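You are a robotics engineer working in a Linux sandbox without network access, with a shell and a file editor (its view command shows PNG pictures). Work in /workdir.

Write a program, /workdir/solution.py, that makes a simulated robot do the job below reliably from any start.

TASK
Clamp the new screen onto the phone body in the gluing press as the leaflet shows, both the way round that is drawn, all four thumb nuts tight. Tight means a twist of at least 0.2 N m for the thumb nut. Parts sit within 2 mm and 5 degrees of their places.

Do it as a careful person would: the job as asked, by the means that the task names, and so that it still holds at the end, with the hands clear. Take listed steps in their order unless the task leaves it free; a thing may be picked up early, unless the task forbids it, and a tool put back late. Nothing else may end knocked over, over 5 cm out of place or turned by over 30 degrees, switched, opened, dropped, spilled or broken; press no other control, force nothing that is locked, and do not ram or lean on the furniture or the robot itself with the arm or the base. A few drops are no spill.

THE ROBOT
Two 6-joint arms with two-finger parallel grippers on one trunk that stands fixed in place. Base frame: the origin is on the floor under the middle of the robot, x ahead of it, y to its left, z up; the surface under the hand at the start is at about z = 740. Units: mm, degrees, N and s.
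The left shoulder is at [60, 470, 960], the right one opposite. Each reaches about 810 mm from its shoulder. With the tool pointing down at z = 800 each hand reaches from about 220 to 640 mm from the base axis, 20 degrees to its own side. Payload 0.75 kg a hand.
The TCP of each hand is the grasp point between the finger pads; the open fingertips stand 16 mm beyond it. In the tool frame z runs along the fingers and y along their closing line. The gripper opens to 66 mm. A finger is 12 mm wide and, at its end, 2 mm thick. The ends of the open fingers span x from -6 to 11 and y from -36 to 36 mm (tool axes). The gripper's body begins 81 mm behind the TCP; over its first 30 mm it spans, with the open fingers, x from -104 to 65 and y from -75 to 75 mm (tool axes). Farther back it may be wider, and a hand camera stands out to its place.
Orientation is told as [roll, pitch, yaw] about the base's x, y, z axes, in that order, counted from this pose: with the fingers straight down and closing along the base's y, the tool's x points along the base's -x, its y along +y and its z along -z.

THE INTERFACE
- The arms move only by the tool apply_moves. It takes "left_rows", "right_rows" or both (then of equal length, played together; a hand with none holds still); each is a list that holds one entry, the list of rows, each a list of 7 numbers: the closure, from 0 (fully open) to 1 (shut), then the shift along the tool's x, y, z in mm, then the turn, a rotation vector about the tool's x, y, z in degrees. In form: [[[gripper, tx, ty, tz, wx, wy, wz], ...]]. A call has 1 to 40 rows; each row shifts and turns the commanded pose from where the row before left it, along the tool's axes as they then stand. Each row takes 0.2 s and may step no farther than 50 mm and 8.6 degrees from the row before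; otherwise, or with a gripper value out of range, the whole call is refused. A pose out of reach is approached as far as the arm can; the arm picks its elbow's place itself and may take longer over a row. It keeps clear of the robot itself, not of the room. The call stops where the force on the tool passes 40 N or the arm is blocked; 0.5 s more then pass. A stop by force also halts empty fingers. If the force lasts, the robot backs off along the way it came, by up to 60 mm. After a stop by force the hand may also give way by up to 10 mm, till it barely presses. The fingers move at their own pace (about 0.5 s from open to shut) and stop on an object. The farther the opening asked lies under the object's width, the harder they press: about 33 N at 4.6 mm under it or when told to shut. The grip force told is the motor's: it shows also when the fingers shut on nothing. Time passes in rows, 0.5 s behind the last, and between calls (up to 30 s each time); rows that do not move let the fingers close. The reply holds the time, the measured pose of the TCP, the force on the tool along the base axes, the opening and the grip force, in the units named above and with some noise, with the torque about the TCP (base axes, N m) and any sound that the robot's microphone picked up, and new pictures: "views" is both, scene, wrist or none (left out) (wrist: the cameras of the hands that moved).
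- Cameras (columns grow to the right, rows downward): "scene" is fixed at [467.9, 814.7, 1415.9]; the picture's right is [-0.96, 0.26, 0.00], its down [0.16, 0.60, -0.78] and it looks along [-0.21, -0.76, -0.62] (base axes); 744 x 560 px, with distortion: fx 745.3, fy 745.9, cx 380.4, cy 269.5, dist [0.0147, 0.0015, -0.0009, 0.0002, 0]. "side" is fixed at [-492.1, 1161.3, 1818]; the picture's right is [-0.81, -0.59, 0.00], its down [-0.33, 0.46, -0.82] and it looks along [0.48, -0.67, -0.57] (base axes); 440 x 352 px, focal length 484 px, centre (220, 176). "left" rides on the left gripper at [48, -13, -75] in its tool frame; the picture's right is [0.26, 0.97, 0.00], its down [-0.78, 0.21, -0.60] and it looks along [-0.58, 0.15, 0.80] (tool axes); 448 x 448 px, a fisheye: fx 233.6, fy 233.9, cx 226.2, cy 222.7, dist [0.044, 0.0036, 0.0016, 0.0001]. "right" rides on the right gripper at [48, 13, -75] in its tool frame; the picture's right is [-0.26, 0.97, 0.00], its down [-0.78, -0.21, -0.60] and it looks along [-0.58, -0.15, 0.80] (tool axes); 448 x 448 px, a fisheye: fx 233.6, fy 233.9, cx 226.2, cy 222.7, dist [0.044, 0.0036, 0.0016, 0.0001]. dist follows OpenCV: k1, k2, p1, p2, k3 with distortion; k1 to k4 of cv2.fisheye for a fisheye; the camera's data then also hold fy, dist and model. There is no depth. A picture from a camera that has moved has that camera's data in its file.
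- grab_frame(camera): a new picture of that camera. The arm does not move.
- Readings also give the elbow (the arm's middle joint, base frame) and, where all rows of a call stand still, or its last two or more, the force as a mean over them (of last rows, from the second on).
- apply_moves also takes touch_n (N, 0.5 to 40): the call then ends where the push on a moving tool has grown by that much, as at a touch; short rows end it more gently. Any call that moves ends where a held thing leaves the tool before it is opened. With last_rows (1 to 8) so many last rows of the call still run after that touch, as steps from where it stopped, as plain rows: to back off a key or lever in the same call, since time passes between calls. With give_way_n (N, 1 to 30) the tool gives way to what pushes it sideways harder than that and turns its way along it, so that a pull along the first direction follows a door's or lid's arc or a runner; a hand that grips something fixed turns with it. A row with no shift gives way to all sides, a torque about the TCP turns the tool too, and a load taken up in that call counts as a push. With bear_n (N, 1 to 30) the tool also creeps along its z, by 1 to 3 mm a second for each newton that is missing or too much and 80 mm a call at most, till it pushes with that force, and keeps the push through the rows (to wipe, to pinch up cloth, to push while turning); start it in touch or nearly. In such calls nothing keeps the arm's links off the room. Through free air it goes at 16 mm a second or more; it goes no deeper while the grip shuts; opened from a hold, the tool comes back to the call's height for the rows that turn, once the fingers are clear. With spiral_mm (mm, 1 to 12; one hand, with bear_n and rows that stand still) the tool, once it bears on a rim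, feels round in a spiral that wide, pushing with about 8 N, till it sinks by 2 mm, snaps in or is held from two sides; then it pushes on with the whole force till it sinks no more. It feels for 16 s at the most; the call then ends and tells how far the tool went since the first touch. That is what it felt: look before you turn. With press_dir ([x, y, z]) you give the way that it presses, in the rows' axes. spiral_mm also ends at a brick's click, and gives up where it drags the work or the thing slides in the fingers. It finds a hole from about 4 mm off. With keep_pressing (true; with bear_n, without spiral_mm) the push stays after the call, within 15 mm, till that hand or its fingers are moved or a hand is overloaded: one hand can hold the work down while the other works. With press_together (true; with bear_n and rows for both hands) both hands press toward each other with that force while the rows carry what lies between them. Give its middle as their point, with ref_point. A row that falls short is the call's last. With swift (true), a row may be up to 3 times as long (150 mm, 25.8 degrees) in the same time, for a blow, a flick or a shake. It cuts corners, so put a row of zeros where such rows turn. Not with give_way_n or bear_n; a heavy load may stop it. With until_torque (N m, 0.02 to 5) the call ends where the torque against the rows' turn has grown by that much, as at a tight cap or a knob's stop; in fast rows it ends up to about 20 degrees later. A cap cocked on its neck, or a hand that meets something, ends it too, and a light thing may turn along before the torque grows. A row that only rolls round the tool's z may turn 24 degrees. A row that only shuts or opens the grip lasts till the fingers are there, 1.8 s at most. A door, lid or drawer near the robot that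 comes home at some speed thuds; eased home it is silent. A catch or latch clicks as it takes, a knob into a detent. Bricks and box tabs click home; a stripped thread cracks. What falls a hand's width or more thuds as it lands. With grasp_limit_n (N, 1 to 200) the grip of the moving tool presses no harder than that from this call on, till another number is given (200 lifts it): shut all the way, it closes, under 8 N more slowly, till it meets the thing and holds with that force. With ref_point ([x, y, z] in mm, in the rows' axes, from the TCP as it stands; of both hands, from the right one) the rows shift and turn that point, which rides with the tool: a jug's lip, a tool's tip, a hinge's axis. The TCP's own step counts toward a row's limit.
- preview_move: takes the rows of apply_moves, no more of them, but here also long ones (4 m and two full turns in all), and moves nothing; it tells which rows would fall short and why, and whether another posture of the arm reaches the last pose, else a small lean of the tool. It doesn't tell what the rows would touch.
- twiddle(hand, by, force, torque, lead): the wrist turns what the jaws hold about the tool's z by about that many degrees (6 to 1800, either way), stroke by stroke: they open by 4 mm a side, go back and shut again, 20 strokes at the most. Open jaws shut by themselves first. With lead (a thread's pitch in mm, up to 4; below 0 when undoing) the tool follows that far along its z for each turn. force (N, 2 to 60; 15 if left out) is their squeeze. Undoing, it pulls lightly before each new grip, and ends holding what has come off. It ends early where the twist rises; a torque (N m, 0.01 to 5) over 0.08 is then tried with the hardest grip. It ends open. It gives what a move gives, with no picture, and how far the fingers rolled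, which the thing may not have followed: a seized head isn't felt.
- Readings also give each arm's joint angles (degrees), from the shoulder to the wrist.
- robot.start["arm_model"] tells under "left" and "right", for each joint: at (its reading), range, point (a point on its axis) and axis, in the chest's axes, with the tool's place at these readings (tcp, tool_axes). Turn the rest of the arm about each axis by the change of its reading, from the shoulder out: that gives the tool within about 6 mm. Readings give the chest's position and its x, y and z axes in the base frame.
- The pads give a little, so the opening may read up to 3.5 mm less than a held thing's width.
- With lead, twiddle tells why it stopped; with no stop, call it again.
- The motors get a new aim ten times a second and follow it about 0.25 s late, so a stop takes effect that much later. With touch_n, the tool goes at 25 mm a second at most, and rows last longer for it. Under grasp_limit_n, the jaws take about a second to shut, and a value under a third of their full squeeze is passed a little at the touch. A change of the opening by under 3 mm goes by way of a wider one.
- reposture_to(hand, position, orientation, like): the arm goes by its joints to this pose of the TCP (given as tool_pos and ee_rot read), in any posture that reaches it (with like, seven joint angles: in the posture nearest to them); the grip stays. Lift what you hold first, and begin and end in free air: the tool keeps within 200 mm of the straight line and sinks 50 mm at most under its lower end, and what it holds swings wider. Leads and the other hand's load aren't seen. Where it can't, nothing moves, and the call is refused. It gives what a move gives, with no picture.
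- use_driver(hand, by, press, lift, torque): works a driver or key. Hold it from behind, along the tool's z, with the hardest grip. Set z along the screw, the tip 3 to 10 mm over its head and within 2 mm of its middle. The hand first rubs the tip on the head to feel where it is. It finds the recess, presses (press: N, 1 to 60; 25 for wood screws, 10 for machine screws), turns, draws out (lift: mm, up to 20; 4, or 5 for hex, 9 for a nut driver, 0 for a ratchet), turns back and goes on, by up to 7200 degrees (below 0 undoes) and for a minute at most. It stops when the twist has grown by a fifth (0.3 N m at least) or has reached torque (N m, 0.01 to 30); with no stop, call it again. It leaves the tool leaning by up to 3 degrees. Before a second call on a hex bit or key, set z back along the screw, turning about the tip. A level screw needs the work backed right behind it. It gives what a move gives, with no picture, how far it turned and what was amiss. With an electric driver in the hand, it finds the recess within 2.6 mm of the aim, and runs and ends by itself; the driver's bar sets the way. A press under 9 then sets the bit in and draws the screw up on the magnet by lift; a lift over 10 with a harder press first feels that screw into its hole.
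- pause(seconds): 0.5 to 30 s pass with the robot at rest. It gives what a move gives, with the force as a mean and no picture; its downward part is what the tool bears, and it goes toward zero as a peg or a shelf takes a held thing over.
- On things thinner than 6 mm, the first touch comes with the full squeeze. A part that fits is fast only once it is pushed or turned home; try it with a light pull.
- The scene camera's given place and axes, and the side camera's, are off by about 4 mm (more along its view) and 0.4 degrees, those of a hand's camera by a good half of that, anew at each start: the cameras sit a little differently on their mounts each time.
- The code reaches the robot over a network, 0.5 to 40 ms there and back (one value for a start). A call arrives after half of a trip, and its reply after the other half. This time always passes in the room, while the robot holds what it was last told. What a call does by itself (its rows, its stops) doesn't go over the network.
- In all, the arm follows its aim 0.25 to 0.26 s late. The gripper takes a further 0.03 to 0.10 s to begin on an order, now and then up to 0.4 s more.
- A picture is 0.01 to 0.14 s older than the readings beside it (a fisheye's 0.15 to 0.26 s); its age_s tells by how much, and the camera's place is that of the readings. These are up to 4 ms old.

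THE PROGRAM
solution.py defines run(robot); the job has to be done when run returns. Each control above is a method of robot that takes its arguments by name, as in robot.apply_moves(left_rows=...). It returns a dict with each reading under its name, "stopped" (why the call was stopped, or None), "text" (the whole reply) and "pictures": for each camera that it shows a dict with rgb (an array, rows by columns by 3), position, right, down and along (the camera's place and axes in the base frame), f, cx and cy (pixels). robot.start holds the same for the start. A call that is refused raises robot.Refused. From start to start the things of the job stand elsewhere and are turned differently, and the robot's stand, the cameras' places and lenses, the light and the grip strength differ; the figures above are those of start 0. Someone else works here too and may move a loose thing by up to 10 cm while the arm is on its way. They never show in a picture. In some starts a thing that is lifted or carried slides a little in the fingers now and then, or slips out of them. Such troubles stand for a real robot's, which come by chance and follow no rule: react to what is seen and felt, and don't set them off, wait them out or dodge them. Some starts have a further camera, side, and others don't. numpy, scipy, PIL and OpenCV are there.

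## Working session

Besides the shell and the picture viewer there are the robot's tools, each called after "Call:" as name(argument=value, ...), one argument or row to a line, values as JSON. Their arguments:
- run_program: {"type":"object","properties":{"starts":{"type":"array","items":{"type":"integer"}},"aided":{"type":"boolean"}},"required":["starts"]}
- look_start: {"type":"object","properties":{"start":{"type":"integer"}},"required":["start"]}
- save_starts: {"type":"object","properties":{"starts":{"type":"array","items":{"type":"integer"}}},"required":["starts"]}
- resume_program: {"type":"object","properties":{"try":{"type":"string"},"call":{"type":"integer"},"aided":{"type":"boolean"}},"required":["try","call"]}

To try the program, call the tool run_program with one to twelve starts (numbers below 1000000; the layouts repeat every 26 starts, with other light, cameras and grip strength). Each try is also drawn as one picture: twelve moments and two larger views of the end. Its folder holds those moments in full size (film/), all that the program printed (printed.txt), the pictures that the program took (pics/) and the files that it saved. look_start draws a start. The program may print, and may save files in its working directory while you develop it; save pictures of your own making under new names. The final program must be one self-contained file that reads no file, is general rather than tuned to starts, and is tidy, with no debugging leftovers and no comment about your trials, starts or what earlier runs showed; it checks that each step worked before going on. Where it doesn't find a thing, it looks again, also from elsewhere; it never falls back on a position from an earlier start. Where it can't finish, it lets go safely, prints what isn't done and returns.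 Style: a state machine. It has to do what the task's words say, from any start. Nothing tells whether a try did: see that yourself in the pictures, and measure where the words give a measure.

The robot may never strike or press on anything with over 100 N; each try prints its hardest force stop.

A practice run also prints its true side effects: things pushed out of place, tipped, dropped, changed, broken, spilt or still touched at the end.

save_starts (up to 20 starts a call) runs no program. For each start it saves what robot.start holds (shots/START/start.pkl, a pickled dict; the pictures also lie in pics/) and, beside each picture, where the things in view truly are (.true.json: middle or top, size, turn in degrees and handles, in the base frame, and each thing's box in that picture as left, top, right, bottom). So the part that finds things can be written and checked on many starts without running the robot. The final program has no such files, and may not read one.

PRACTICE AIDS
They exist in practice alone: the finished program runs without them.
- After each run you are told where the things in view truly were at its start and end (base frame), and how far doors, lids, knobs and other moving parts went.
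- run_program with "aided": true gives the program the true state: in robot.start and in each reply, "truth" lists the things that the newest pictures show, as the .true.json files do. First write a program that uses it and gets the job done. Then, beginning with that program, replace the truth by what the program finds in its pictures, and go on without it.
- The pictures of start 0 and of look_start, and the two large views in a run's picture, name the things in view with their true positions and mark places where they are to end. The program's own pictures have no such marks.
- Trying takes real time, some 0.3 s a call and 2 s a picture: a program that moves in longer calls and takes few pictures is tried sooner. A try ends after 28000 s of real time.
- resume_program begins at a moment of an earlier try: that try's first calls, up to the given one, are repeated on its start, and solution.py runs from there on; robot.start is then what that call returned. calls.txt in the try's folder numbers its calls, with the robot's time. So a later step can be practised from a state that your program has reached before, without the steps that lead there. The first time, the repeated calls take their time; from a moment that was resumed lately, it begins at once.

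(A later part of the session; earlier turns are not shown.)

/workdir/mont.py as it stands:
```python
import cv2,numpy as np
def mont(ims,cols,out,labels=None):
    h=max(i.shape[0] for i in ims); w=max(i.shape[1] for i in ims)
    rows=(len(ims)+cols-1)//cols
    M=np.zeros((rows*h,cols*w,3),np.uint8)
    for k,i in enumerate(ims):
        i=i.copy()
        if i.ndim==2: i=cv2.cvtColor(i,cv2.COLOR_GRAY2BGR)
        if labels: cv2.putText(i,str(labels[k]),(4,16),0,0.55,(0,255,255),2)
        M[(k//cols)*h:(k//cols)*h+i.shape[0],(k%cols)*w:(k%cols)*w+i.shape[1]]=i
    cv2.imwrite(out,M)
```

```bash
cd /workdir && cat src/g_arm* src/h_plan*
```

```text
# ---------------------------------------------------------------- moving an arm

def way(side, start, goal, n):
    """Poses on the straight way, easing in and out; the wrist rolls within its range."""
    roll = joints(side, start)[5], joints(side, goal)[5]
    for k in range(1, n + 1):
        s = k / n
        s = 0.3 * s + 0.7 * s * s * (3 - 2 * s)
        T = pose(turn_onto(start[:3, 2], unit(start[:3, 2] * (1 - s) + goal[:3, 2] * s)) @ start[:3, :3],
                 start[:3, 3] * (1 - s) + goal[:3, 3] * s)
        T = within_reach(side, T, REACH + 5)
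        yield T @ pose(rz(roll[0] * (1 - s) + roll[1] * s - joints(side, T)[5]))


class Arm:
    """One arm.  Its joints sag and stick, so each command is led by what the joint has been seen to lag."""
    STICK = np.array([0.16, 0.75, 0.35, 0.08, 0.08, 0.08]) * DEG
    CAUTION = np.array([0.5, 0.0, 4.0, 0.3, 0.3, 0.05]) / DEG

    def __init__(self, robot, side, world):
        self.robot, self.side, self.world = robot, side, world
        self.sag, self.stick = np.array([0.0, -1.1, -0.3, 0.0, -0.1, 0.0]) * DEG, self.STICK.copy()
        self.closure = 0.0
        self.take(robot.start)
        self.command, self.in_step = self.read, False

    @property
    def tool(self):
        return self.world.true(self.side, self.read)

    @property
    def twist(self):
        """The torque (N m) against a clockwise roll of the tool."""
        return -np.dot(self.reply[self.side + "_moment"], self.read[:3, 2])

    def take(self, reply):
        self.reply = reply
        self.read = read_pose(self.side, reply)
        self.opening = reply[self.side + "_opening"]
        self.world.travel(self.side, self.read)

    def get_in_step(self):
        """In free air, make the commanded pose known again."""
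        if not self.in_step:
            rpy = Rotation.from_matrix(self.command[:3, :3] @ DOWN).as_euler("xyz", degrees=True)
            with contextlib.suppress(self.robot.Refused):
                self.take(self.robot.reposture_to(hand=self.side, position=self.command[:3, 3].tolist(),
                                                  orientation=rpy.tolist(), like=self.reply[self.side + "_joint angles"]))
                self.in_step = True

    def send(self, poses, look=False, **options):
        """Command these poses in turn; tells whether a torque ended the move."""
        rows, last, scale = [], self.command, 3 if options.get("swift") else 1
        for T in poses:
            step = motion_of(inv(last) @ T)
            n = int(max(np.linalg.norm(step[:3]) / 48, np.linalg.norm(step[3:]) / (8.4 * DEG)) / scale) + 1
            for k in range(1, n + 1):
                here = last @ motion(step * k / n)
                move = motion_of(inv(rows[-1][0] if rows else last) @ here)
                rows.append((here, [self.closure, *move[:3].tolist(), *(move[3:] / DEG).tolist()]))
            last = T
        for first in range(0, len(rows), 40):
            batch = rows[first:first + 40]
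            views = "wrist" if look and first + 40 >= len(rows) else "none"
            try:
                self.take(self.robot.apply_moves(**{self.side + "_rows": [[row for _, row in batch]]}, views=views, **options))
            except self.robot.Refused as refusal:
                raise Trouble(f"a move of the {self.side} arm was refused: {refusal}") from None
            self.command, stopped = batch[-1][0], self.reply["stopped"]
            if stopped:
                self.command, self.in_step = self.read, False
                note("   stopped", stopped)  # DEV
                if "until_torque" in options and "force" not in stopped:
                    return True
                raise Trouble(f"the {self.side} arm was stopped: {stopped}")
        return False

    def lag(self):
        return joints(self.side, self.command) - joints(self.side, self.read)

    def trace(self, poses, look=False, free=True, **options):
        """Pass through these poses, one a row; free tells that they end out of touch."""
        side = self.side
        first, lead = joints(side, self.read), self.lag()
        anchor, heading, commands = first.copy(), np.zeros(6), []
        for T in poses:
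            q = self.world.reading(side, T)
            moved = np.abs(q - anchor) > 0.15 * DEG
            heading[moved], anchor[moved] = np.sign(q - anchor)[moved], q[moved]
            lead = np.where(heading == 0, np.clip(lead, self.sag - self.stick, self.sag + self.stick),
                            self.sag + heading * self.stick)
            commands.append(forward(side, q + lead)[0])
        ended = self.send(commands + commands[-1:] * look, look, **options)
        if free and self.in_step:
            off = self.lag() - self.sag
            slid = (np.abs(q - first) > 1.2 * DEG) & (heading == np.sign(q - first))
            error = off - np.where(slid, heading * self.stick, np.clip(off, -self.stick, self.stick))
            self.sag += 0.4 * error
            self.stick[1] = np.clip(self.stick[1] + 0.25 * error[1] * heading[1] * slid[1], 0.5 * DEG, 1.1 * DEG)
        return ended

    def move(self, *goals, speed=220.0, look=False, free=True):
        """Go by these poses at no more than speed (mm/s)."""
        start, poses = self.tool, []
        for goal in goals:
            swing = np.linalg.norm(turn_vector(start[:3, :3].T @ goal[:3, :3]))
            swing = max(swing, np.abs(joints(self.side, goal) - joints(self.side, start))[5])
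            n = int(1.35 * max(np.linalg.norm(goal[:3, 3] - start[:3, 3]) / (0.2 * speed), swing / (8 * DEG))) + 1
            poses += way(self.side, start, goal, n)
            start = goal
        self.trace(poses, look, free)

    def rise(self, height, **options):
        self.move(within_reach(self.side, shifted(self.tool, height * UP), REACH + 3), speed=80, **options)

    def miss(self, goal, point):
        """The shift of a point of the tool and the turn (mm, degrees; the room's axes) that are left to the goal."""
        tool = self.tool
        return np.r_[carry(goal, point) - carry(tool, point), turn_vector(goal[:3, :3] @ tool[:3, :3].T) / DEG]

    def leverage(self, point):
        """How each joint shifts a point of the tool and turns the tool, in the units of miss."""
        R, J = self.tool[:3, :3], forward(self.side, joints(self.side, self.read))[1]
        return np.vstack([R @ (J[:3] + np.cross(J[3:].T, point).T), R @ J[3:] / DEG])

    def step_joints(self, step):
        """Turn the joints by these small angles; those with none keep their command."""
        q, old = joints(self.side, self.read), joints(self.side, self.command)
        sliding = q + step + self.sag + np.sign(step) * (self.stick - 0.05 * DEG)
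        new = np.where(step > 0, np.maximum(old + 0.7 * step, sliding), np.minimum(old + 0.7 * step, sliding))
        new = np.where(step == 0, old, new)
        self.send([forward(self.side, (old + new) / 2)[0], forward(self.side, new)[0]])

    def aim(self, goal, point, across, lean=2.0, yaw=1.0, tries=4):
        """Correct till the shoulder alone, lowering the tool, would bring the point within these bounds of the goal."""
        bounds = np.array([across, across, 0.1, lean, lean, yaw])
        for attempt in range(tries + 1):
            J, miss = self.leverage(point), self.miss(goal, point)
            left = (miss - J[:, 1] * miss[2] / J[2, 1]) / bounds
            worst = max(np.hypot(*left[:2]), np.hypot(*left[3:5]), abs(left[5]))
            note("   aim", attempt, left * bounds, "height %.1f" % -miss[2])  # DEV
            if worst <= 1 or attempt == tries:
                return worst <= 1
            J = J / bounds[:, None]
            step = np.linalg.lstsq(np.vstack([J, np.diag(self.CAUTION)]), np.r_[miss / bounds, np.zeros(6)], rcond=None)[0]
            step[np.linalg.norm(J[[0, 1, 3, 4, 5]], axis=0) * np.abs(step) < 0.25] = 0
            step[1] = 0
            self.step_joints(step * (0.7 if attempt else 0.9))

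    def lower(self, goal, point, slack=0.7, push=7.0):
        """Lower the point to the goal's height by the shoulder; tells whether it got there before being held up.

        It is held up when the command has gone on by push (mm) without it.
        """
        pushed, left = 0.0, -self.miss(goal, point)[2]
        for _ in range(12):
            note("   lower: left %.1f pushed %.1f" % (left, pushed), self.miss(goal, point)[:2])  # DEV
            if left <= slack or pushed >= push:
                break
            step = np.clip(0.85 * left, 2.0 + pushed / 2, 4.0)
            self.step_joints(np.array([0, -step / self.leverage(point)[2, 1], 0, 0, 0, 0]))
            sank = left + self.miss(goal, point)[2]
            left, pushed = left - sank, 0.0 if sank > 0.6 * step else pushed + step - sank
        return left <= slack

    def feel(self, goal, point, slack):
        """While bearing down, circle the point ever wider round the goal till it sinks; tells whether it did."""
        J, start = self.leverage(point)[[0, 1, 5], 3:], self.miss(goal, point)
        centre = np.r_[joints(self.side, self.command)[:3], (joints(self.side, self.read) + self.sag)[3:]]
        command = lambda *off: forward(self.side, centre + np.r_[0, 0, 0, np.linalg.solve(J, start[[0, 1, 5]] + off)])[0]
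        for rows in np.arange(40).reshape(4, 10):
            self.send([command((1.5 + k / 8) * np.cos(k), (1.5 + k / 8) * np.sin(k), 1.3 * np.sin(0.57 * k)) for k in rows])
            height = self.miss(goal, point)[2]
            note("   feel", self.miss(goal, point))  # DEV
            if height > min(start[2] + 2.0, -slack):
                break
        self.send([command(0, 0, 0)])
        return self.miss(goal, point)[2] > min(start[2] + 1.5, -slack)

    def relax(self):
        """Stop pushing, so that the hand stays where it is when it lets go."""
        self.send([forward(self.side, joints(self.side, self.read) + self.sag)[0]])

    def jaws(self, opening, look=False):
        """Open or shut to this width."""
        self.closure = float(np.clip(1 - opening / WIDE, 0, 1))
        self.send([self.command] * (1 + look), look)

    def view(self):
        """The hand camera's picture of the present moment."""
        if self.side not in self.reply["pictures"]:
            self.take({**self.reply, "pictures": self.robot.grab_frame(camera=self.side)["pictures"]})
        return View(self.side, self.reply)


# ---------------------------------------------------------------- choosing grasps and ways

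NEVER = 1000.0
NOTCH = 7.5 * DEG
LEANS = np.array([0, 7, -7, 14, -14, 21, -21, 27, -27, 33, -33, 39, -39, 45, -45]) * DEG


def slab(xs, ys, zs, gap=9):
    axes = [np.linspace(lo, hi, int((hi - lo) / gap) + 2) for lo, hi in (xs, ys)]
    return np.array(list(itertools.product(*axes, zs)))


def wireframe(pieces, gap):
    """Points along all the edges of convex pieces."""
    return np.vstack([Shape([piece], gap, 0).edges.point for piece in pieces] + list(pieces))


FINGER = np.vstack([wireframe(FINGER_PIECES[:1], 5), wireframe(FINGER_PIECES[1:], 12)])
PALM = np.vstack([slab((-22, 22), (-75, 75), (-78,)), slab((-104, 0), (-28, 28), (-81,)), slab((0, 68), (-32, 32), (-72,)),
                  slab((-125, 70), (-30, 30), (-125,), 30), slab((-30, 30), (-78, 78), (-120,), 25),
                  ring(55, -160, 12), ring(55, -200, 12)])


def hand_points(opening):
    return np.vstack([(FINGER + (0, opening / 2, 0)) * (1, s, 1) for s in (1, -1)] + [PALM])


def gape(width):
    """How far the fingers open round a thing of this width."""
    return min(width + 13, WIDE)


def clearance(heights, poses, points):
    """For each pose, the least height of these points over the map."""
    p = points @ poses[:, :3, :3].transpose(0, 2, 1) + poses[:, None, :3, 3]
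    spots = cells(p)
    return (p[..., 2] - heights[spots[..., 1], spots[..., 0]]).min(1)


@functools.lru_cache(None)
def grasps(kind):
    """The tool's pose in the thing's frame for each grip and lean, and the widths."""
    low, high = kind.band
    poses = []
    for (x, y, yaw, _), lean in itertools.product(kind.grips, LEANS):
        depth = ((high - low) / 2 - 5 * abs(np.sin(lean))) / np.cos(lean)
        R = rz(yaw * DEG) @ ry(lean) @ DOWN
        poses.append(pose(R, (x, y, (low + high) / 2) - R @ (TIP - (1.5 * (kind is NUT), 0, depth))))
    return np.array(poses), np.repeat([grip[3] for grip in kind.grips], len(LEANS))


class Planner:
    """Judges tool poses against the arms' reach and a map of heights."""

    def __init__(self, world, heights):
        self.world = world
        self.tight, self.roomy = grown(heights, 1), grown(heights, 4)

    def cost(self, side, poses, widths, floor):
        """What speaks against each of these tool poses: lean, wrist roll, stretch and lack of room."""
        cost = np.full(len(poses), np.inf)
        q = joints(side, poses) - self.world.error[side][:6]
        far = stretch(side, poses)
        able = (far < REACH) & (np.abs(q[:, 3]) < 100 * DEG) & (np.abs(q[:, 5]) < 165 * DEG) & (np.abs(q[:, 4] - 70 * DEG) < 48 * DEG)
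        for width in np.unique(widths[able]):
            k = np.flatnonzero(able & (widths == width))
            points = hand_points(gape(width))
            tight, roomy = (clearance(np.where(h > floor + 1, h, 0), poses[k], points) for h in (self.tight, self.roomy))
            cost[k] = np.where(tight < 1, np.inf, (lean_of(poses[k]) / (20 * DEG)) ** 2 + (q[k, 5] / (200 * DEG)) ** 2
                               + np.clip((far[k] - REACH + 12) / 12, 0, 1) ** 2 + 1.5 * np.clip(1 - roomy / 10, 0, 1))
        return cost

    def floor(self, kind, T):
        """The height of what a thing at T rests on."""
        low, (column, row) = carry(T, kind.corners)[:, 2].min(), cells(T[:3, 3])
        return self.tight[row, column] if low < self.tight[row, column] < low + 8 else low

    def takes(self, kind, T):
        """The cost of each grasp of a thing at T, for each arm."""
        poses, widths = grasps(kind)
        askance = 0 if kind.small else np.repeat([abs(grip[0]) / 20 for grip in kind.grips], len(LEANS))
        return np.array([self.cost(side, T @ poses, widths, self.floor(kind, T)) + askance for side in HANDS])

    def puts(self, kind, T):
        """The cost of each grasp for setting a thing down at T, turned as suits best."""
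        if kind.period:
            return np.min([self.takes(kind, T @ A) for A in kind.alike()], axis=0)
        costs = self.takes(kind, T).reshape(2, -1, len(LEANS))
        cramped = 8 / np.maximum(np.isfinite(costs).sum(1), 1) * (kind is NUT)
        return np.tile(costs.min(1) + cramped, len(kind.grips))

    def best_hold(self, side, kind, T, hold, width):
        """The tool pose that sets a held thing down at T, and its cost."""
        poses = np.array([T @ A @ inv(hold) for A in kind.alike()])
        cost = self.cost(side, poses, np.full(len(poses), width), self.floor(kind, T))
        return poses[cost.argmin()], cost.min()

    def stroke(self, side, T, hold):
        """The longest run of tool poses that turns a nut at T clockwise, each a notch on from the last."""
        poses = np.array([T @ pose(rz(-a)) @ inv(hold) for a in np.arange(0, 2 * np.pi - 0.01, NOTCH)])
        able = np.isfinite(self.cost(side, poses, np.full(len(poses), NUT.grips[0][3]), TABLE + 47))
        able, poses = (np.roll(v, -joints(side, poses)[:, 5].argmin(), 0) for v in (able, poses))
        runs = [list(run) for ok, run in itertools.groupby(range(len(poses)), able.__getitem__) if ok]
        return poses[max(runs, key=len, default=[])]

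    def best_stroke(self, side, T):
        """The hold of a nut at T that turns it farthest for its lean, and that stroke."""
        holds = [inv(grasp) for grasp in grasps(NUT)[0][:len(LEANS)]]
        return max(((hold, self.stroke(side, T, hold)) for hold in holds),
                   key=lambda way: (len(way[1]) - 1) / (1 + (lean_of(way[0]) / (25 * DEG)) ** 2))

    def route(self, side, start, goal, points):
        """Poses that lead up, across and down to the goal with these points of the tool in the clear."""
        for z in np.arange(min(start[2, 3], goal[2, 3]), 1000, 6):
            a, b = (within_reach(side, shifted(T, max(0, z - T[2, 3]) * UP), REACH + 3) for T in (start, goal))
            if clearance(self.roomy, np.array([a, *way(side, a, b, 24)]), points).min() > 12:
                break
        return [T for T, end in ((a, start), (b, goal)) if T[2, 3] > end[2, 3] + 1] + [goal]
```

```bash
cd /workdir && cat src/i_job*
```

```text
# ---------------------------------------------------------------- the job

@dataclass
class Plan:
    """One carry: a thing, the arm and grasp for it, and a place in the press or a spot to take it anew from."""
    cost: float
    thing: Thing
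    side: str
    grasp: np.ndarray
    width: float
    place: Thing = None
    spot: np.ndarray = None


class Job:
    """A state machine: each state is a method that returns the next."""
    PARK = {"left": hand_at(280, 380, 960), "right": hand_at(280, -380, 960)}
    RELAY_COST = 4.0

    def __init__(self, robot):
        self.world = World()
        self.bench = Bench(self.world)
        self.arms = {side: Arm(robot, side, self.world) for side in HANDS}
        self.arm = self.plan = self.hold = self.lost = None
        self.parked, self.shelves, self.tight = set(), [], []
        self.press_known, self.surveys, self.troubles = False, 0, 0

    def run(self):
        state = self.begin
        while state:
            snapshot(self, state)  # DEV
            try:
                state = state()
            except Trouble as trouble:
                note("TROUBLE", trouble, show=True)  # DEV
                self.troubles += 1
                state = self.recover if self.troubles < 6 else self.finish if self.troubles < 9 else None
        for step in STEPS:
            left = [place for place in step if place not in (self.tight if place.kind is NUT else self.bench.placed)]
            if left:
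                print(f"Not done: {len(left)} x {left[0].kind.name}")

    # ------------------------------------------------------------ helpers

    def open_places(self):
        return next((left for step in STEPS for left in [[p for p in step if p not in self.bench.placed]] if left), [])

    def planner(self, but=None):
        return Planner(self.world, self.bench.heights(but))

    def travel(self, goal, look=False):
        """Go to a pose over everything that is in the way."""
        arm, points = self.arm, hand_points(max(self.arm.opening, WIDE * (1 - self.arm.closure)))
        if self.hold is not None:
            points = np.vstack([points, carry(self.hold, wireframe(self.plan.thing.kind.pieces, 10))])
        self.parked.discard(arm.side)
        arm.move(*self.planner().route(arm.side, arm.tool, within_reach(arm.side, goal, REACH + 3), points), look=look)
        arm.get_in_step()

    def use(self, side):
        """Work with this arm from now on; the other keeps out of its way."""
        for other in HANDS:
            if other != side and other not in self.parked:
                self.arm = self.arms[other]
                self.arm.closure = 0.0
                self.travel(self.PARK[other])
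                self.parked.add(other)
        self.arm = self.arms.get(side)

    def see(self):
        return self.bench.see(self.arm.view())

    def see_press(self, view):
        """Take in where the press stands."""
        bench = self.bench
        if self.press_known:
            placed = list(bench.placed.values())
            glass = next((t.pose for t in placed if t.kind is PLATE), None)
            if self.hold is not None and self.plan.thing.kind is PLATE:
                glass = inv(bench.press) @ self.arm.tool @ self.hold
            if bench.follow(view, "press", assembly(placed, glass)):
                return True
        found = bench.find(view, PRESS)
        if found and found[0].fit.share > 0.7 and found[0].fit.count > 110:
            bench.adopt(view, "press", found[0])
            self.press_known = True
            return True
        return False

    def gripping(self, width):
        return abs(self.arm.opening - width + 1) < 4.5

    def clamped(self, lying):
        """A thing's pose in the tool's frame once the fingers have centred it from where it lay."""
        off = motion_of(lying @ self.plan.grasp)
        return motion(off * (1, 0, 1, 0.5, 1, 0)) @ inv(self.plan.grasp)

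    def see_hold(self):
        """Take in how the thing sits in the fingers; gives the view without it."""
        view = self.see()
        kind, mount = self.plan.thing.kind, self.world.mount[self.arm.side]
        if not self.gripping(self.plan.width):
            raise Trouble(f"the {kind.name} is not in the fingers")
        X0 = inv(mount) @ self.hold
        A = adjoint(inv(self.hold) @ pose(p=TIP))
        doubt = A @ spread(2, 0.5, 1.5, 0.5, 3, 0.7) @ A.T
        fit = view.fit(kind, X0, doubt, view.search(kind, [X0], lattice(4.5, 1.5, (-3, 0, 3))), (4, 3, 2, 2))
        trace(view, "hold", kind, fit, motion_of(inv(X0) @ fit.X))  # DEV
        if fit.share > 0.5:
            self.hold = mount @ fit.X
        return view.without(inv(mount) @ self.hold, kind.patch if kind is PLATE else kind.pieces)

    # ------------------------------------------------------------ states

    def begin(self):
        for side, arm in self.arms.items():
            self.bench.calibrated[side] = self.world.calibrate(arm.view())
            arm.get_in_step()
        return self.survey

    def survey(self):
        """Look over the table with both hands' cameras, from other places each time."""
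        bench = self.bench
        self.surveys += 1
        if self.surveys > 3:
            return self.finish
        dx, dy = ((0, 0), (30, 50), (-40, -50))[self.surveys - 1]
        bench.loose = []
        for side, stands in (("left", ((-70, 0, 12), (-130, 190, 5), (-50, 190, 15))),
                             ("right", ((-70, -70, 15), (-140, -220, 5), (-30, -270, 20)))):
            self.use(side)
            self.arm.closure = 0.0
            for x, y, lean in stands:
                x0, y0 = bench.press[:2, 3] if self.press_known else (480, 60)
                self.travel(hand_at(x0 + x + dx, y0 + y + dy, 915, lean), look=True)
                view = self.see()
                self.see_press(view)
                view = bench.chart(view)
                for kind in PARTS:
                    for find in bench.find(view, kind):
                        bench.enter(find.thing)
        wanted = [place.kind for step in STEPS for place in step if place not in bench.placed]
        ranked = sorted(bench.loose, key=lambda thing: -thing.merit)
        bench.loose = [thing for kind in PARTS for thing in [t for t in ranked if t.kind is kind][:wanted.count(kind)]]
        note("loose", [(t.kind.name[-5:], t.pose[:3, 3].round().tolist(), round(t.merit, 1)) for t in bench.loose])  # DEV
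        return self.choose if self.press_known else self.survey

    def spots(self, kind):
        """Where a thing may be set down to be taken anew: on the plate or where it lay, or on a free stand."""
        if not kind.small:
            return [T @ A for shelf, T in self.shelves if shelf is PAD for A in PAD.alike()]
        beds = [t.pose @ pose(p=(0, 0, 8)) for t in self.bench.loose if t.kind is PLATE]
        beds += [T for shelf, T in self.shelves if shelf is PLATE]
        turns = np.arange(12 if kind.period else 1) * 30 * DEG
        spots = [T @ pose(rz(a), (x, 0, 0)) for T in beds[:1] for x in (-72, 72) for a in turns]
        return [T for T in spots if all(apart(T, t.pose) > 45 for t in self.bench.loose if t.kind.small)]

    def best_plan(self, first=None):
        """Share out the step's things among its places; gives the carry of first, or else the cheapest."""
        places, planner = self.open_places(), self.planner()
        kind = places[0].kind
        poses, widths = grasps(kind)
        things = [thing for thing in self.bench.loose if thing.kind is kind]
        takes = [self.planner(but=thing).takes(kind, thing.pose) for thing in things]
        puts = [2 * planner.puts(kind, self.bench.press @ place.pose) for place in places]
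        spots = [(T, planner.puts(kind, T) + self.RELAY_COST, planner.takes(kind, T)) for T in self.spots(kind)]

        def carry_of(i, j):
            ways = [(takes[i] + puts[j], places[j], None)]
            ways += [(takes[i] + down + (up + puts[j]).min(), None, T) for T, down, up in spots]
            costs, place, spot = min(ways, key=lambda way: way[0].min())
            arm, k = np.unravel_index(costs.argmin(), costs.shape)
            return Plan(min(costs.min(), NEVER), things[i], HANDS[arm], poses[k], widths[k], place, spot)

        table = [[carry_of(i, j) for j in range(len(places))] for i in range(len(things))]
        costs = [[plan.cost - 2 * NEVER * (plan.thing is first) for plan in row] for row in table]
        plan = min((table[i][j] for i, j in zip(*linear_sum_assignment(costs))), key=lambda p: (p.thing is not first, p.cost))
        note("plan", kind.name, plan.thing.pose[:3, 3], plan.side, "cost %.1f lean %.0f width %.0f" % (plan.cost, lean_of(plan.grasp) / DEG, plan.width), "place" if plan.place else "spot", (plan.place.pose if plan.place else plan.spot)[:2, 3])  # DEV
        return plan

    def choose(self):
        places = self.open_places()
        if not places:
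            return self.next_nut
        if not any(thing.kind is places[0].kind for thing in self.bench.loose):
            return self.survey
        self.plan = self.best_plan()
        return self.approach if self.plan.cost < NEVER else self.survey

    def approach(self):
        """Look at the thing from just above, and plan anew with what is seen."""
        plan, bench = self.plan, self.bench
        thing = plan.thing
        self.use(plan.side)
        self.arm.closure = 0.0
        self.travel(shifted(thing.pose @ plan.grasp, 50 * UP), look=True)
        view = self.see()
        find = bench.locate(view, thing)
        if not find:
            bench.loose.remove(thing)
            self.lost = thing
            return self.seek
        bench.adopt(view, "thing", find)
        note("   found off by", self.world.pose["thing"][:3, 3] - thing.pose[:3, 3], "lean %.0f" % (lean_of(self.world.pose["thing"]) / DEG))  # DEV
        if not thing.kind.period:
            self.world.respin("thing", yaw_of(thing.pose) - yaw_of(self.world.pose["thing"]))
        thing.pose = self.world.pose["thing"]
        self.plan = self.best_plan(thing)
        if self.plan.cost >= NEVER:
            raise Trouble(f"the {thing.kind.name} is out of reach")
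        return self.grasp if self.plan.side == plan.side else self.approach

    def grasp(self):
        """Come down round the thing, close on it and lift it."""
        plan, arm, world = self.plan, self.arm, self.world
        thing, kind = plan.thing, plan.thing.kind
        goal = lambda: world.pose["thing"] @ plan.grasp
        arm.closure = 1 - gape(plan.width) / WIDE
        above = shifted(goal(), (kind.band[1] - kind.band[0] + 12) * UP)
        if np.linalg.norm(turn_vector(above[:3, :3].T @ arm.tool[:3, :3])) > 20 * DEG:
            self.travel(above, look=True)
        else:
            arm.move(above, look=True)
        if not self.bench.follow(self.see(), "thing", kind):
            raise Trouble(f"the {kind.name} is not where it was")
        thing.pose = world.pose["thing"]
        self.come_round(goal())
        lying = inv(arm.tool) @ thing.pose
        arm.jaws(0)
        note("   gripped", arm.opening, motion_of(plan.grasp @ lying) / [1, 1, 1, DEG, DEG, DEG])  # DEV
        self.hold = self.clamped(lying)
        self.bench.loose.remove(thing)
        arm.rise(28, look=True)
        self.see_hold()
        if not kind.small and not thing.fallen:
            self.shelves.append((kind, thing.pose))
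        return self.insert if plan.place else self.lay_down

    def come_round(self, goal):
        """Bring the open fingers down to a grasp."""
        self.arm.move(shifted(goal, 7 * UP), speed=60)
        self.arm.aim(goal, TIP, across=1.4, lean=2.0, yaw=2.0)
        self.arm.lower(goal, TIP, push=5)

    def lay_down(self):
        """Set the thing on its spot, to be taken anew."""
        plan, arm = self.plan, self.arm
        kind = plan.thing.kind
        goal, _ = self.planner().best_hold(arm.side, kind, plan.spot, self.hold, plan.width)
        foot = self.hold[:3, 3]
        self.travel(shifted(goal, 22 * UP))
        arm.move(shifted(goal, 7 * UP), speed=60)
        arm.aim(goal, foot, across=3, lean=2.5, yaw=4)
        arm.lower(shifted(goal, -8 * UP), foot, push=5)
        note("   laid at", arm.miss(goal, foot))  # DEV
        thing = Thing(kind, arm.tool @ self.hold)
        self.let_go()
        self.bench.loose.append(thing)
        self.plan = self.best_plan(thing)
        return self.approach if self.plan.cost < NEVER else self.choose

    def let_go(self, look=False):
        arm = self.arm
        arm.relax()
        self.hold = None
        arm.jaws(gape(self.plan.width))
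        arm.rise(35, look=look)

    def insert(self):
        """Bring the thing over its place, aim it by eye, and lower it."""
        plan, arm, bench = self.plan, self.arm, self.bench
        kind, planner, place = plan.thing.kind, self.planner(), bench.press @ plan.place.pose
        stroke = planner.stroke(arm.side, shifted(place, 8 * UP), self.hold) if kind is NUT else []
        tool = shifted(stroke[0], -8 * UP) if len(stroke) else planner.best_hold(arm.side, kind, place, self.hold, plan.width)[0]
        seat = inv(bench.press) @ tool @ self.hold
        goal = lambda z: shifted(bench.press @ seat @ inv(self.hold), (z - seat[2, 3]) * UP)
        self.travel(goal(kind.gate + 25), look=True)
        if not self.see_press(self.see_hold()):
            raise Trouble("the press is not to be seen")
        for _ in range(4):
            arm.move(within_reach(arm.side, goal(kind.gate + 8), REACH + 3), speed=60, look=True)
            self.see_press(self.see_hold())
            lowest = kind.gate if kind is NUT else seat[2, 3] + max(0, 0.7 - carry(inv(self.hold), TIP)[2])
            if self.sink(goal, lowest) and (kind is not NUT or self.catch_thread(goal(lowest))):
                note("   seated", arm.miss(goal(seat[2, 3]), self.hold[:3, 3]))  # DEV
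                self.let_go(look=True)
                return self.check
            note("   not in", arm.miss(goal(kind.gate), self.hold[:3, 3]))  # DEV
            arm.move(within_reach(arm.side, goal(kind.gate + 18), REACH + 3), speed=60)
        raise Trouble(f"the {kind.name} does not go into its place")

    def sink(self, goal, lowest):
        """Work the held thing down to its lowest height in the press; goal gives the tool's pose for a height."""
        arm, kind, foot = self.arm, self.plan.thing.kind, self.hold[:3, 3]
        lean, yaw = (2.0, 2.0) if kind.small else (1.2, 0.6)
        coax = lambda T, slack: arm.lower(T, foot, slack) or (arm.feel(T, foot, slack) and arm.lower(T, foot, slack))
        arm.aim(goal(kind.gate), foot, across=1.0, lean=lean, yaw=yaw)
        if kind.gate - lowest < 5:
            missed = arm.lower(goal(lowest - 4), foot) and kind is NUT
            centred = not missed and arm.aim(goal(lowest), foot, across=0.9, lean=2 * lean, yaw=1.5 * yaw, tries=6)
            return centred or (not missed and np.hypot(*arm.miss(goal(lowest), foot)[:2]) < 1.4)
        if not coax(goal(kind.gate - 4), 1.0):
            return False
        if kind.gate - lowest > 10:
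            arm.move(goal(lowest + 3), speed=30, free=False)
        arm.lower(goal(lowest - 2), foot, push=5)
        return arm.miss(goal(lowest), foot)[2] > -1.8 or coax(goal(lowest), 1.8)

    def catch_thread(self, start):
        """Turn the held nut onto its stud, and try it with a light pull."""
        arm = self.arm
        stroke = self.planner().stroke(arm.side, start @ self.hold, self.hold)
        arm.trace([shifted(T, -5 * UP) for T in stroke], free=False)
        note("   first stroke", len(stroke), arm.miss(start, self.hold[:3, 3])[:3], arm.twist)  # DEV
        height = arm.tool[2, 3]
        arm.rise(12, free=False)
        note("   pulled up", arm.tool[2, 3] - height, arm.opening)  # DEV
        return arm.tool[2, 3] - height < 4 and self.gripping(self.plan.width)

    def seating(self, place, heights):
        """How far a part lies from its place (shift and turn) and the fit, if the present picture shows it there."""
        kind, view = place.kind, self.see()
        self.see_press(view)
        press = self.world.expect(view, "press")[0]
        X0 = press @ place.pose
        if kind not in (WASHER, NUT):
            view = view.without(press, POSTS, 1)
        fit = view.fit(kind, X0, spread(2, 2, 4, 1.5, 1.5, 3 if kind.period else 0.01),
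                       view.search(kind, [X0], lattice(3, 1.5, heights)), (4, 3, 2, 2))
        trace(view, "check", kind, fit, motion_of(inv(X0) @ fit.X))  # DEV
        return (motion_of(inv(X0) @ fit.X), fit) if fit.share > 0.5 and fit.count > 20 else (None, fit)

    def check(self):
        """See that the thing sits in its place."""
        kind, place = self.plan.thing.kind, self.plan.place
        off, fit = self.seating(place, (4, 7, 10) if kind is NUT else (0, 3, 6))
        level = np.zeros(6)
        if off is not None and not kind.small:
            free = [0, 1, 5]
            level[free] = np.linalg.solve(fit.info[np.ix_(free, free)] + np.eye(3), (fit.info @ off)[free])
        note("   level", level / [1, 1, 1, DEG, DEG, DEG])  # DEV
        self.bench.placed[place] = Thing(kind, place.pose @ motion(level))
        self.troubles = self.surveys = 0
        return self.screw if kind is NUT else self.choose

    def screw(self):
        """Run the nut down its stud, stroke by stroke, and tighten it."""
        arm, bench, place = self.arm, self.bench, self.plan.place
        width = NUT.grips[0][3]
        hold, stroke = self.planner(but=place).best_stroke(arm.side, bench.press @ place.pose)
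        stroke = inv(bench.press) @ stroke
        note("   stroke of", len(stroke), "lean %.0f" % (lean_of(hold) / DEG))  # DEV
        arm.closure = 1 - gape(width) / WIDE
        self.travel(shifted(bench.press @ stroke[0], 32 * UP), look=True)
        off, _ = self.seating(place, (0, 3, 6, 9))
        height = 7 if off is None else off[2]
        fast = stroke[::-3 if lean_of(hold) < 5 * DEG else -2][::-1]
        at = lambda poses: [shifted(bench.press @ T, height * UP) for T in poses]
        self.come_round(at(stroke)[0])
        for k in range(40):
            arm.jaws(0)
            note("   grip", arm.opening, arm.miss(at(stroke)[0], TIP))  # DEV
            if not self.gripping(width):
                raise Trouble("the thumb nut is not on its stud")
            if k and ended:
                for i in range(60):
                    arm.send([arm.command @ pose(rz(1.5 * DEG))])
                    note("   tighten", i, arm.twist, arm.lag() / DEG, joints(arm.side, arm.read)[5] / DEG, arm.reply[arm.side + "_moment"])
                    if arm.twist > 0.6:
                        break
                break
            ended = arm.trace(at(fast), free=False, swift=True, until_torque=0.15)
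            note("   turned", ended, arm.twist, arm.lag() / DEG, joints(arm.side, arm.read)[5] / DEG, arm.miss(at(stroke)[-1], TIP)[:3])  # DEV
            arm.relax()
            arm.jaws(gape(width))
            here = np.abs(joints(arm.side, np.array(at(fast)))[:, 5] - joints(arm.side, arm.tool)[5]).argmin()
            arm.trace(at(fast[:here + 1])[::-1] + at(stroke[:1]), free=False, swift=True, look=k % 2 == 0)
            if k % 2 == 0:
                off, _ = self.seating(place, (height - 3, height))
                height = height if off is None else off[2]
            miss = arm.miss(at(stroke)[0], TIP)
            note("   back", height, miss)  # DEV
            if miss[2] > 2.5:
                self.come_round(at(stroke)[0])
            elif np.hypot(*miss[:2]) > 2.5 or miss[2] < -2.5:
                arm.aim(at(stroke)[0], TIP, across=1.8, lean=2.5, yaw=4)
                arm.lower(at(stroke)[0], TIP, slack=1.5, push=5)
        self.let_go(look=True)
        self.seating(place, (0, 3))
        arm.get_in_step()
        return self.choose

    def next_nut(self):
        return self.finish

    def seek(self):
        """Look for a thing that fell or was moved, round where it last was."""
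        bench, lost = self.bench, self.lost
        self.arm.closure = 0.0
        for dx, dy in ((-90, 0), (-50, 60), (-110, -70)):
            self.travel(hand_at(lost.pose[0, 3] + dx, lost.pose[1, 3] + dy, 880), look=True)
            view = self.see()
            self.see_press(view)
            known = len(bench.loose)
            for raised in (0, 1, 16, 32):
                for find in bench.find(view, lost.kind, raised):
                    bench.enter(find.thing)
            if len(bench.loose) > known:
                break
        return self.choose

    def recover(self):
        """Come clear, and go on with what the hand still holds, or look for what it has lost."""
        arm = self.arm
        if self.hold is not None:
            self.lost = Thing(self.plan.thing.kind, arm.tool @ self.hold)
            arm.jaws(0)
            if self.gripping(self.plan.width):
                arm.rise(30)
                arm.get_in_step()
                return self.insert if self.plan.place else self.lay_down
        lost, self.hold = self.hold is not None, None
        arm.jaws(max(arm.opening + 13, WIDE * (1 - arm.closure)))
        arm.rise(40)
        arm.get_in_step()
        return self.seek if lost else self.choose

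    def finish(self):
        self.use(None)


def run(robot):
    Job(robot).run()
```

```bash
cd /workdir && cat fw.py show.py; ls runs; ls runs/014_start24 | head -30
```

```text
import glob,pickle,sys,time,os
for _f in sorted(glob.glob('/workdir/src/[a-z]_*.py')): exec(compile(open(_f).read(),_f,'exec'))
from mont import mont
np.set_printoptions(precision=2,suppress=True,linewidth=180)
def draw(v,sc=2,crop=None,gam=.7):
    im=(255*(v.lens['rgb'][:,:,::-1]/255.)**gam).astype(np.uint8)
    im=cv2.resize(im,None,fx=sc,fy=sc,interpolation=cv2.INTER_CUBIC)
    uv,ok=v.debug[:2]
    for u,a in zip(uv,ok): cv2.circle(im,tuple(((u+.5)*sc*16-8).astype(int)),14,(0,255,0) if a else (0,0,255),-1,cv2.LINE_AA,4)
    if crop:
        c=((uv.min(0)+uv.max(0))/2*sc).astype(int);r=int(crop*sc)
        im=cv2.copyMakeBorder(im,r,r,r,r,0)[c[1]:c[1]+2*r,c[0]:c[0]+2*r]
    return im
def rect(v,X,z,x0,x1,y0,y1,s,gam=.8):
    xs,ys=np.meshgrid(np.arange(x0,x1,1/s),np.arange(y1,y0,-1/s))
    uv=v.project(carry(X,np.stack([xs,ys,xs*0+z],-1)))
    im=View.sample(np.ascontiguousarray(v.lens['rgb'][:,:,::-1]),uv,cv2.INTER_CUBIC)
    return (255*(im/255.)**gam).astype(np.uint8)
def note(*a,**k): pass
def keep(*a,**k): pass
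def stream(p):
    out=[]
    with open(p,'rb') as f:
        while True:
            try: out.append(pickle.load(f))
            except (EOFError,pickle.UnpicklingError): return out
def unpack(o):
    for p in o['pictures'].values():
        if 'rgb' not in p: p['rgb']=cv2.imdecode(p['png'],1)
    return o
def log(run): return stream(glob.glob(f'/workdir/runs/{run}')[0]+'/log.pkl')
TRACE=[]
def trace(view,tag,kind,fit,extra=None): TRACE.append((tag,kind.name,fit.share,fit.count,extra,getattr(fit,'debug',(np.zeros((0,2)),[]))[:2]))
def overlay(rgb,marks,sc=1.4):
    im=cv2.resize((255*(rgb[:,:,::-1]/255.)**.7).astype(np.uint8),None,fx=sc,fy=sc,interpolation=cv2.INTER_CUBIC)
    for uv,ok,txt in marks:
        for u,a in zip(uv,ok): cv2.circle(im,tuple(((u+.5)*sc*16-8).astype(int)),10,(0,255,0) if a else (0,0,255),-1,cv2.LINE_AA,4)
        if len(uv): cv2.putText(im,txt,tuple(np.maximum(uv.min(0)*sc,(0,12)).astype(int)),0,.42,(255,0,255),1,cv2.LINE_AA)
    return im
NAME={'corner block':BLOCK,'silicone pad':PAD,'phone body':BODY,'new screen':SCREEN,'pressure plate':PLATE,'nylon washer':WASHER,'thumb nut':NUT,'press base':PRESS}
def mapimg(B):
    H=B.heights();im=np.dstack([B.floor*90,np.clip((H-740)*2,0,255),B.paper*90]).astype(np.uint8)
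    for t in B.loose: cv2.putText(im,t.kind.name.split()[-1][:2]+'%.1f'%t.merit,cells(t.pose[:3,3]).tolist(),0,.35,(255,255,255))
    return im[100:620,30:400]
import io,zlib,base64
_ALL_STEPS=STEPS
_src=open('/workdir/dev.py').read()
exec(_src[_src.index('def _named'):_src.index('def snapshot')]+_src[_src.index('def thaw'):_src.index('def restore')])
class _R: pass
def snaps(run): return stream(glob.glob(f'/workdir/runs/{run}')[0]+'/snap.pkl')
def job_at(run,n,state=None,L=None):
    L=L or log(run);S=[s for s in snaps(run) if s[0]<=n and state in (None,s[1])][-1]
    r=_R();r.start=unpack(L[0]);J=Job(r);thaw(J,S[2]);return J
# show.py run n n n ... [-z]: pictures at these calls with the fits traced there
exec(open('fw.py').read())
args=[a for a in sys.argv[1:] if not a.startswith('-')]
run=args[0];L=log(run);K=stream(glob.glob(f'runs/{run}')[0]+'/keep.pkl') if glob.glob(f'runs/{run}/keep.pkl') else []
ims=[]
for n in map(int,args[1:]):
    o=unpack(L[n])
    for side,p in o['pictures'].items():
        if side not in HANDS:
            ims.append(cv2.resize(p['rgb'][:,:,::-1],(627,627)));continue
        marks=[(*d['marks'],'%s %.2f %s'%(d['what'],d['share'],'%.2f'%d['extra'] if d['what']=='find' else '')) for t,k,d in K if k==n and t=='trace' and d['side']==side and '-n' not in sys.argv]
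        if '-z' in sys.argv:
            im=overlay(p['rgb'],marks,3)[3*90:3*299,3*120:3*329].copy()
        else: im=overlay(p['rgb'],marks)
        cv2.putText(im,str(n),(5,20),0,.7,(0,255,255),2);ims.append(im)
c=3 if len(ims)>4 else 2 if len(ims)>1 else 1
while len(ims)%c: ims.append(ims[0]*0)
cv2.imwrite('v/s.png',np.vstack([np.hstack(ims[i:i+c]) for i in range(0,len(ims),c)]))
003_start0
004_start0
004_start1
005_start0
005_start13
005_start3
005_start8
006_start0
007_start12
007_start14
007_start2
007_start22
007_start24
007_start30
007_start4
007_start9
008_start16
008_start21
009_start21
009_start24
009_start3
009_start8
010_start24
011_start16
011_start21
011_start24
011_start3
012_start21
013_start21
014_start13
014_start16
014_start21
014_start24
014_start3
014_start8
calls.txt
film
film.png
keep.pkl
log.pkl
notes.txt
pics
printed.txt
snap.pkl
solution.py
```

```bash
cd /workdir && grep -n "STATE screw" runs/014_start24/notes.txt | head; awk '$1>=318 && $1<=392' runs/014_start24/notes.txt | cut -c1-220
```

```text
441:317 513s STATE screw
319 526s    follow press 0.58 172 [-0.49 -1.83 -1.1  -0.92 -0.03  0.39]
319 526s    check thumb nut 0.80 59 [ 0.31 -0.92  7.06 -0.03  0.43 -0.  ]
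320 527s    aim 0 [ 2.48 -2.1   0.   -0.98 -0.93 -0.08] height 8.2
321 528s    aim 1 [ 1.96 -0.57  0.   -0.36 -0.73 -0.03] height 7.1
322 529s    aim 2 [ 0.21  0.11  0.   -0.14 -0.31 -0.07] height 6.1
322 529s    lower: left 6.1 pushed 0.0 [-1.86  1.22]
323 530s    lower: left 2.4 pushed 0.0 [-0.52  0.3 ]
324 531s    lower: left 1.9 pushed 1.6 [-0.32  0.09]
325 532s    lower: left -0.2 pushed 0.0 [ 0.01 -0.22]
326 533s    grip 24.40 [ 1.56  0.92  0.38  0.01 -0.32  0.25]
327 537s    turned False -0.00 [ 0.18 -1.57 -0.92 -0.06 -0.01  0.18] 164.55 [2.27 0.24 0.36]
330 542s    follow press 0.56 144 [-0.2  -1.69 -0.14 -0.47 -0.02  0.22]
330 542s    check thumb nut 0.65 48 [ 0.21 -1.05  5.57  0.07  0.18 -0.  ]
330 542s    back 5.57 [-0.62  0.04 -0.45  0.03  0.03  0.32]
331 544s    grip 24.20 [ 0.7   0.93 -0.18  0.16 -0.11  0.22]
332 547s    turned False 0.01 [ 0.13 -1.66 -0.3  -0.24  0.27  0.58] 163.99 [ 1.77 -0.14  1.18]
335 552s    back 5.57 [ 0.54 -1.64  2.84 -0.05 -0.43 -0.11]
336 553s    aim 0 [ 0.83 -0.95  0.   -0.19 -0.7  -0.01] height 7.3
336 553s    lower: left 7.3 pushed 0.0 [-1.71  0.36]
337 554s    lower: left 4.5 pushed 0.0 [-0.23  0.65]
338 555s    lower: left 1.3 pushed 0.0 [ 1.04 -0.18]
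339 556s    lower: left 0.1 pushed 0.0 [ 2.09 -0.71]
340 557s    grip 24.90 [ 2.4  -0.2  -0.14 -0.63 -0.84  0.25]
341 561s    turned False -0.02 [-0.22 -1.89  0.11  0.01 -0.47 -0.08] 164.27 [ 2.57 -0.18  1.07]
344 567s    follow press 0.60 153 [-0.57 -1.86 -0.85 -0.58  0.11  0.35]
344 567s    check thumb nut 0.64 46 [ 0.15 -0.79  3.58 -0.13  0.31 -0.  ]
344 567s    back 3.58 [-1.22 -1.58 -2.15 -0.03  0.47  0.16]
345 568s    grip 24.40 [ 0.85  0.86 -2.49  0.25  0.41  0.43]
346 572s    turned False -0.04 [-0.32 -1.55 -0.04 -0.12 -0.27  0.23] 163.99 [ 1.75 -0.46 -0.73]
349 577s    back 3.58 [ 1.36 -0.85  2.48 -0.18 -0.52  0.13]
350 578s    grip 24.20 [ 2.06  0.28  2.55 -0.15 -0.63 -0.27]
351 583s    turned False -0.02 [ 0.04 -2.13  0.13  0.15 -0.42  0.04] 164.07 [ 2.39 -0.11  2.8 ]
354 588s    follow press 0.57 138 [-0.36 -1.73 -0.59 -0.52  0.05  0.28]
354 588s    check thumb nut 0.61 43 [ 0.31 -0.66  1.58 -0.24  0.06 -0.  ]
354 588s    back 1.58 [-0.2  -1.47  1.41 -0.14  0.12  0.02]
355 590s    grip 24.40 [ 1.07 -0.37  1.57 -0.09 -0.11  0.19]
356 593s    stopped stopped in row 14 (left hand): the torque grew by the amount asked; the commanded pose is now the measured one
356 593s    turned True -0.37 [0. 0. 0. 0. 0. 0.] 101.54 [ 1.92 -2.28  2.44]
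359 598s    back 1.58 [-0.8   2.44 -6.58  0.48  0.51 -3.19]
359 598s    aim 0 [ 1.56  1.2   0.   -0.03 -0.2  -3.14] height 6.6
360 599s    aim 1 [ 1.58  1.05  0.   -0.02 -0.21 -1.13] height 6.7
361 600s    aim 2 [ 1.69  0.96  0.    0.   -0.19 -0.74] height 6.7
362 601s    aim 3 [-0.01 -0.65  0.   -0.17  0.3  -0.66] height 6.7
362 601s    lower: left 6.7 pushed 0.0 [-2.4  0.6]
363 602s    lower: left 6.3 pushed 3.6 [-2.76  0.37]
364 602s    lower: left 6.4 pushed 7.7 [-2.62  0.16]
365 603s    grip 24.20 [ 0.37  2.38 -5.91  0.27  0.75 -0.4 ]
366 604s    tighten 0 0.19 [ 0.59  0.43 -0.17  0.23 -0.18  4.19] -158.75 [0.05, -0.24, 0.19]
367 605s    tighten 1 0.34 [ 0.65  0.4  -0.13  0.07 -0.23  5.45] -158.51 [-0.03, 0.14, 0.34]
368 606s    tighten 2 0.32 [ 0.61  0.41 -0.13  0.25 -0.19  5.29] -156.85 [-0.06, -0.16, 0.31]
369 606s    tighten 3 0.31 [ 0.66  0.37 -0.07  0.14 -0.18  5.42] -155.48 [0.04, 0.1, 0.32]
370 607s    tighten 4 0.31 [ 0.69  0.37 -0.12  0.2  -0.04  5.21] -153.77 [0.01, -0.1, 0.31]
371 608s    tighten 5 0.27 [ 0.66  0.3   0.02  0.35 -0.13  4.48] -151.54 [-0.06, -0.18, 0.26]
372 608s    tighten 6 0.31 [ 0.64  0.35 -0.03  0.4  -0.07  4.73] -150.29 [0.0, -0.06, 0.31]
373 609s    tighten 7 0.28 [ 0.67  0.33  0.01  0.4  -0.09  4.55] -148.61 [0.07, -0.09, 0.28]
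374 610s    tighten 8 -0.05 [ 0.75  0.31  0.08  0.49 -0.03  2.48] -145.04 [-0.03, 0.01, -0.05]
375 611s    tighten 9 -0.04 [ 0.82  0.29  0.1   0.48 -0.04  2.44] -143.50 [-0.02, -0.04, -0.04]
376 611s    tighten 10 0.02 [0.85 0.27 0.09 0.52 0.04 2.84] -142.40 [0.01, 0.0, 0.02]
377 612s    tighten 11 0.04 [0.89 0.25 0.13 0.51 0.02 2.89] -140.95 [0.0, -0.02, 0.04]
378 613s    tighten 12 0.03 [0.88 0.32 0.07 0.68 0.01 2.87] -139.43 [-0.01, 0.01, 0.03]
379 614s    tighten 13 0.08 [0.95 0.29 0.11 0.73 0.21 3.02] -138.08 [-0.03, 0.08, 0.08]
380 614s    tighten 14 0.10 [1.12 0.27 0.1  0.51 0.36 3.33] -136.89 [-0.2, -0.08, 0.09]
381 615s    tighten 15 0.17 [1.18 0.26 0.12 0.49 0.35 3.5 ] -135.56 [-0.08, -0.03, 0.16]
382 616s    tighten 16 0.15 [1.22 0.27 0.14 0.47 0.32 3.75] -134.31 [-0.09, 0.02, 0.14]
383 616s    tighten 17 0.13 [1.22 0.29 0.1  0.53 0.4  4.01] -133.07 [-0.16, -0.07, 0.12]
384 617s    tighten 18 0.18 [1.26 0.28 0.11 0.52 0.41 3.96] -131.52 [-0.12, -0.08, 0.17]
385 618s    tighten 19 0.21 [1.34 0.26 0.16 0.49 0.37 4.26] -130.31 [-0.15, -0.11, 0.2]
386 618s    tighten 20 0.22 [1.38 0.27 0.17 0.46 0.37 4.3 ] -128.86 [-0.07, -0.02, 0.22]
387 619s    tighten 21 0.00 [2.12 0.22 0.4  0.47 0.49 3.04] -126.09 [-0.15, -0.01, -0.01]
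388 620s    stopped stopped in row 1 (left hand): the held thing left the tool; the commanded pose is now the measured one
388 620s TROUBLE the left arm was stopped: stopped in row 1 (left hand): the held thing left the tool; the commanded pose is now the measured one
388 620s STATE recover
391 623s STATE choose
391 623s plan thumb nut [ 332.89 -180.52  741.  ] right cost 2.0 lean 7 width 26 place [ 92.  -34.3]
391 623s STATE approach
```

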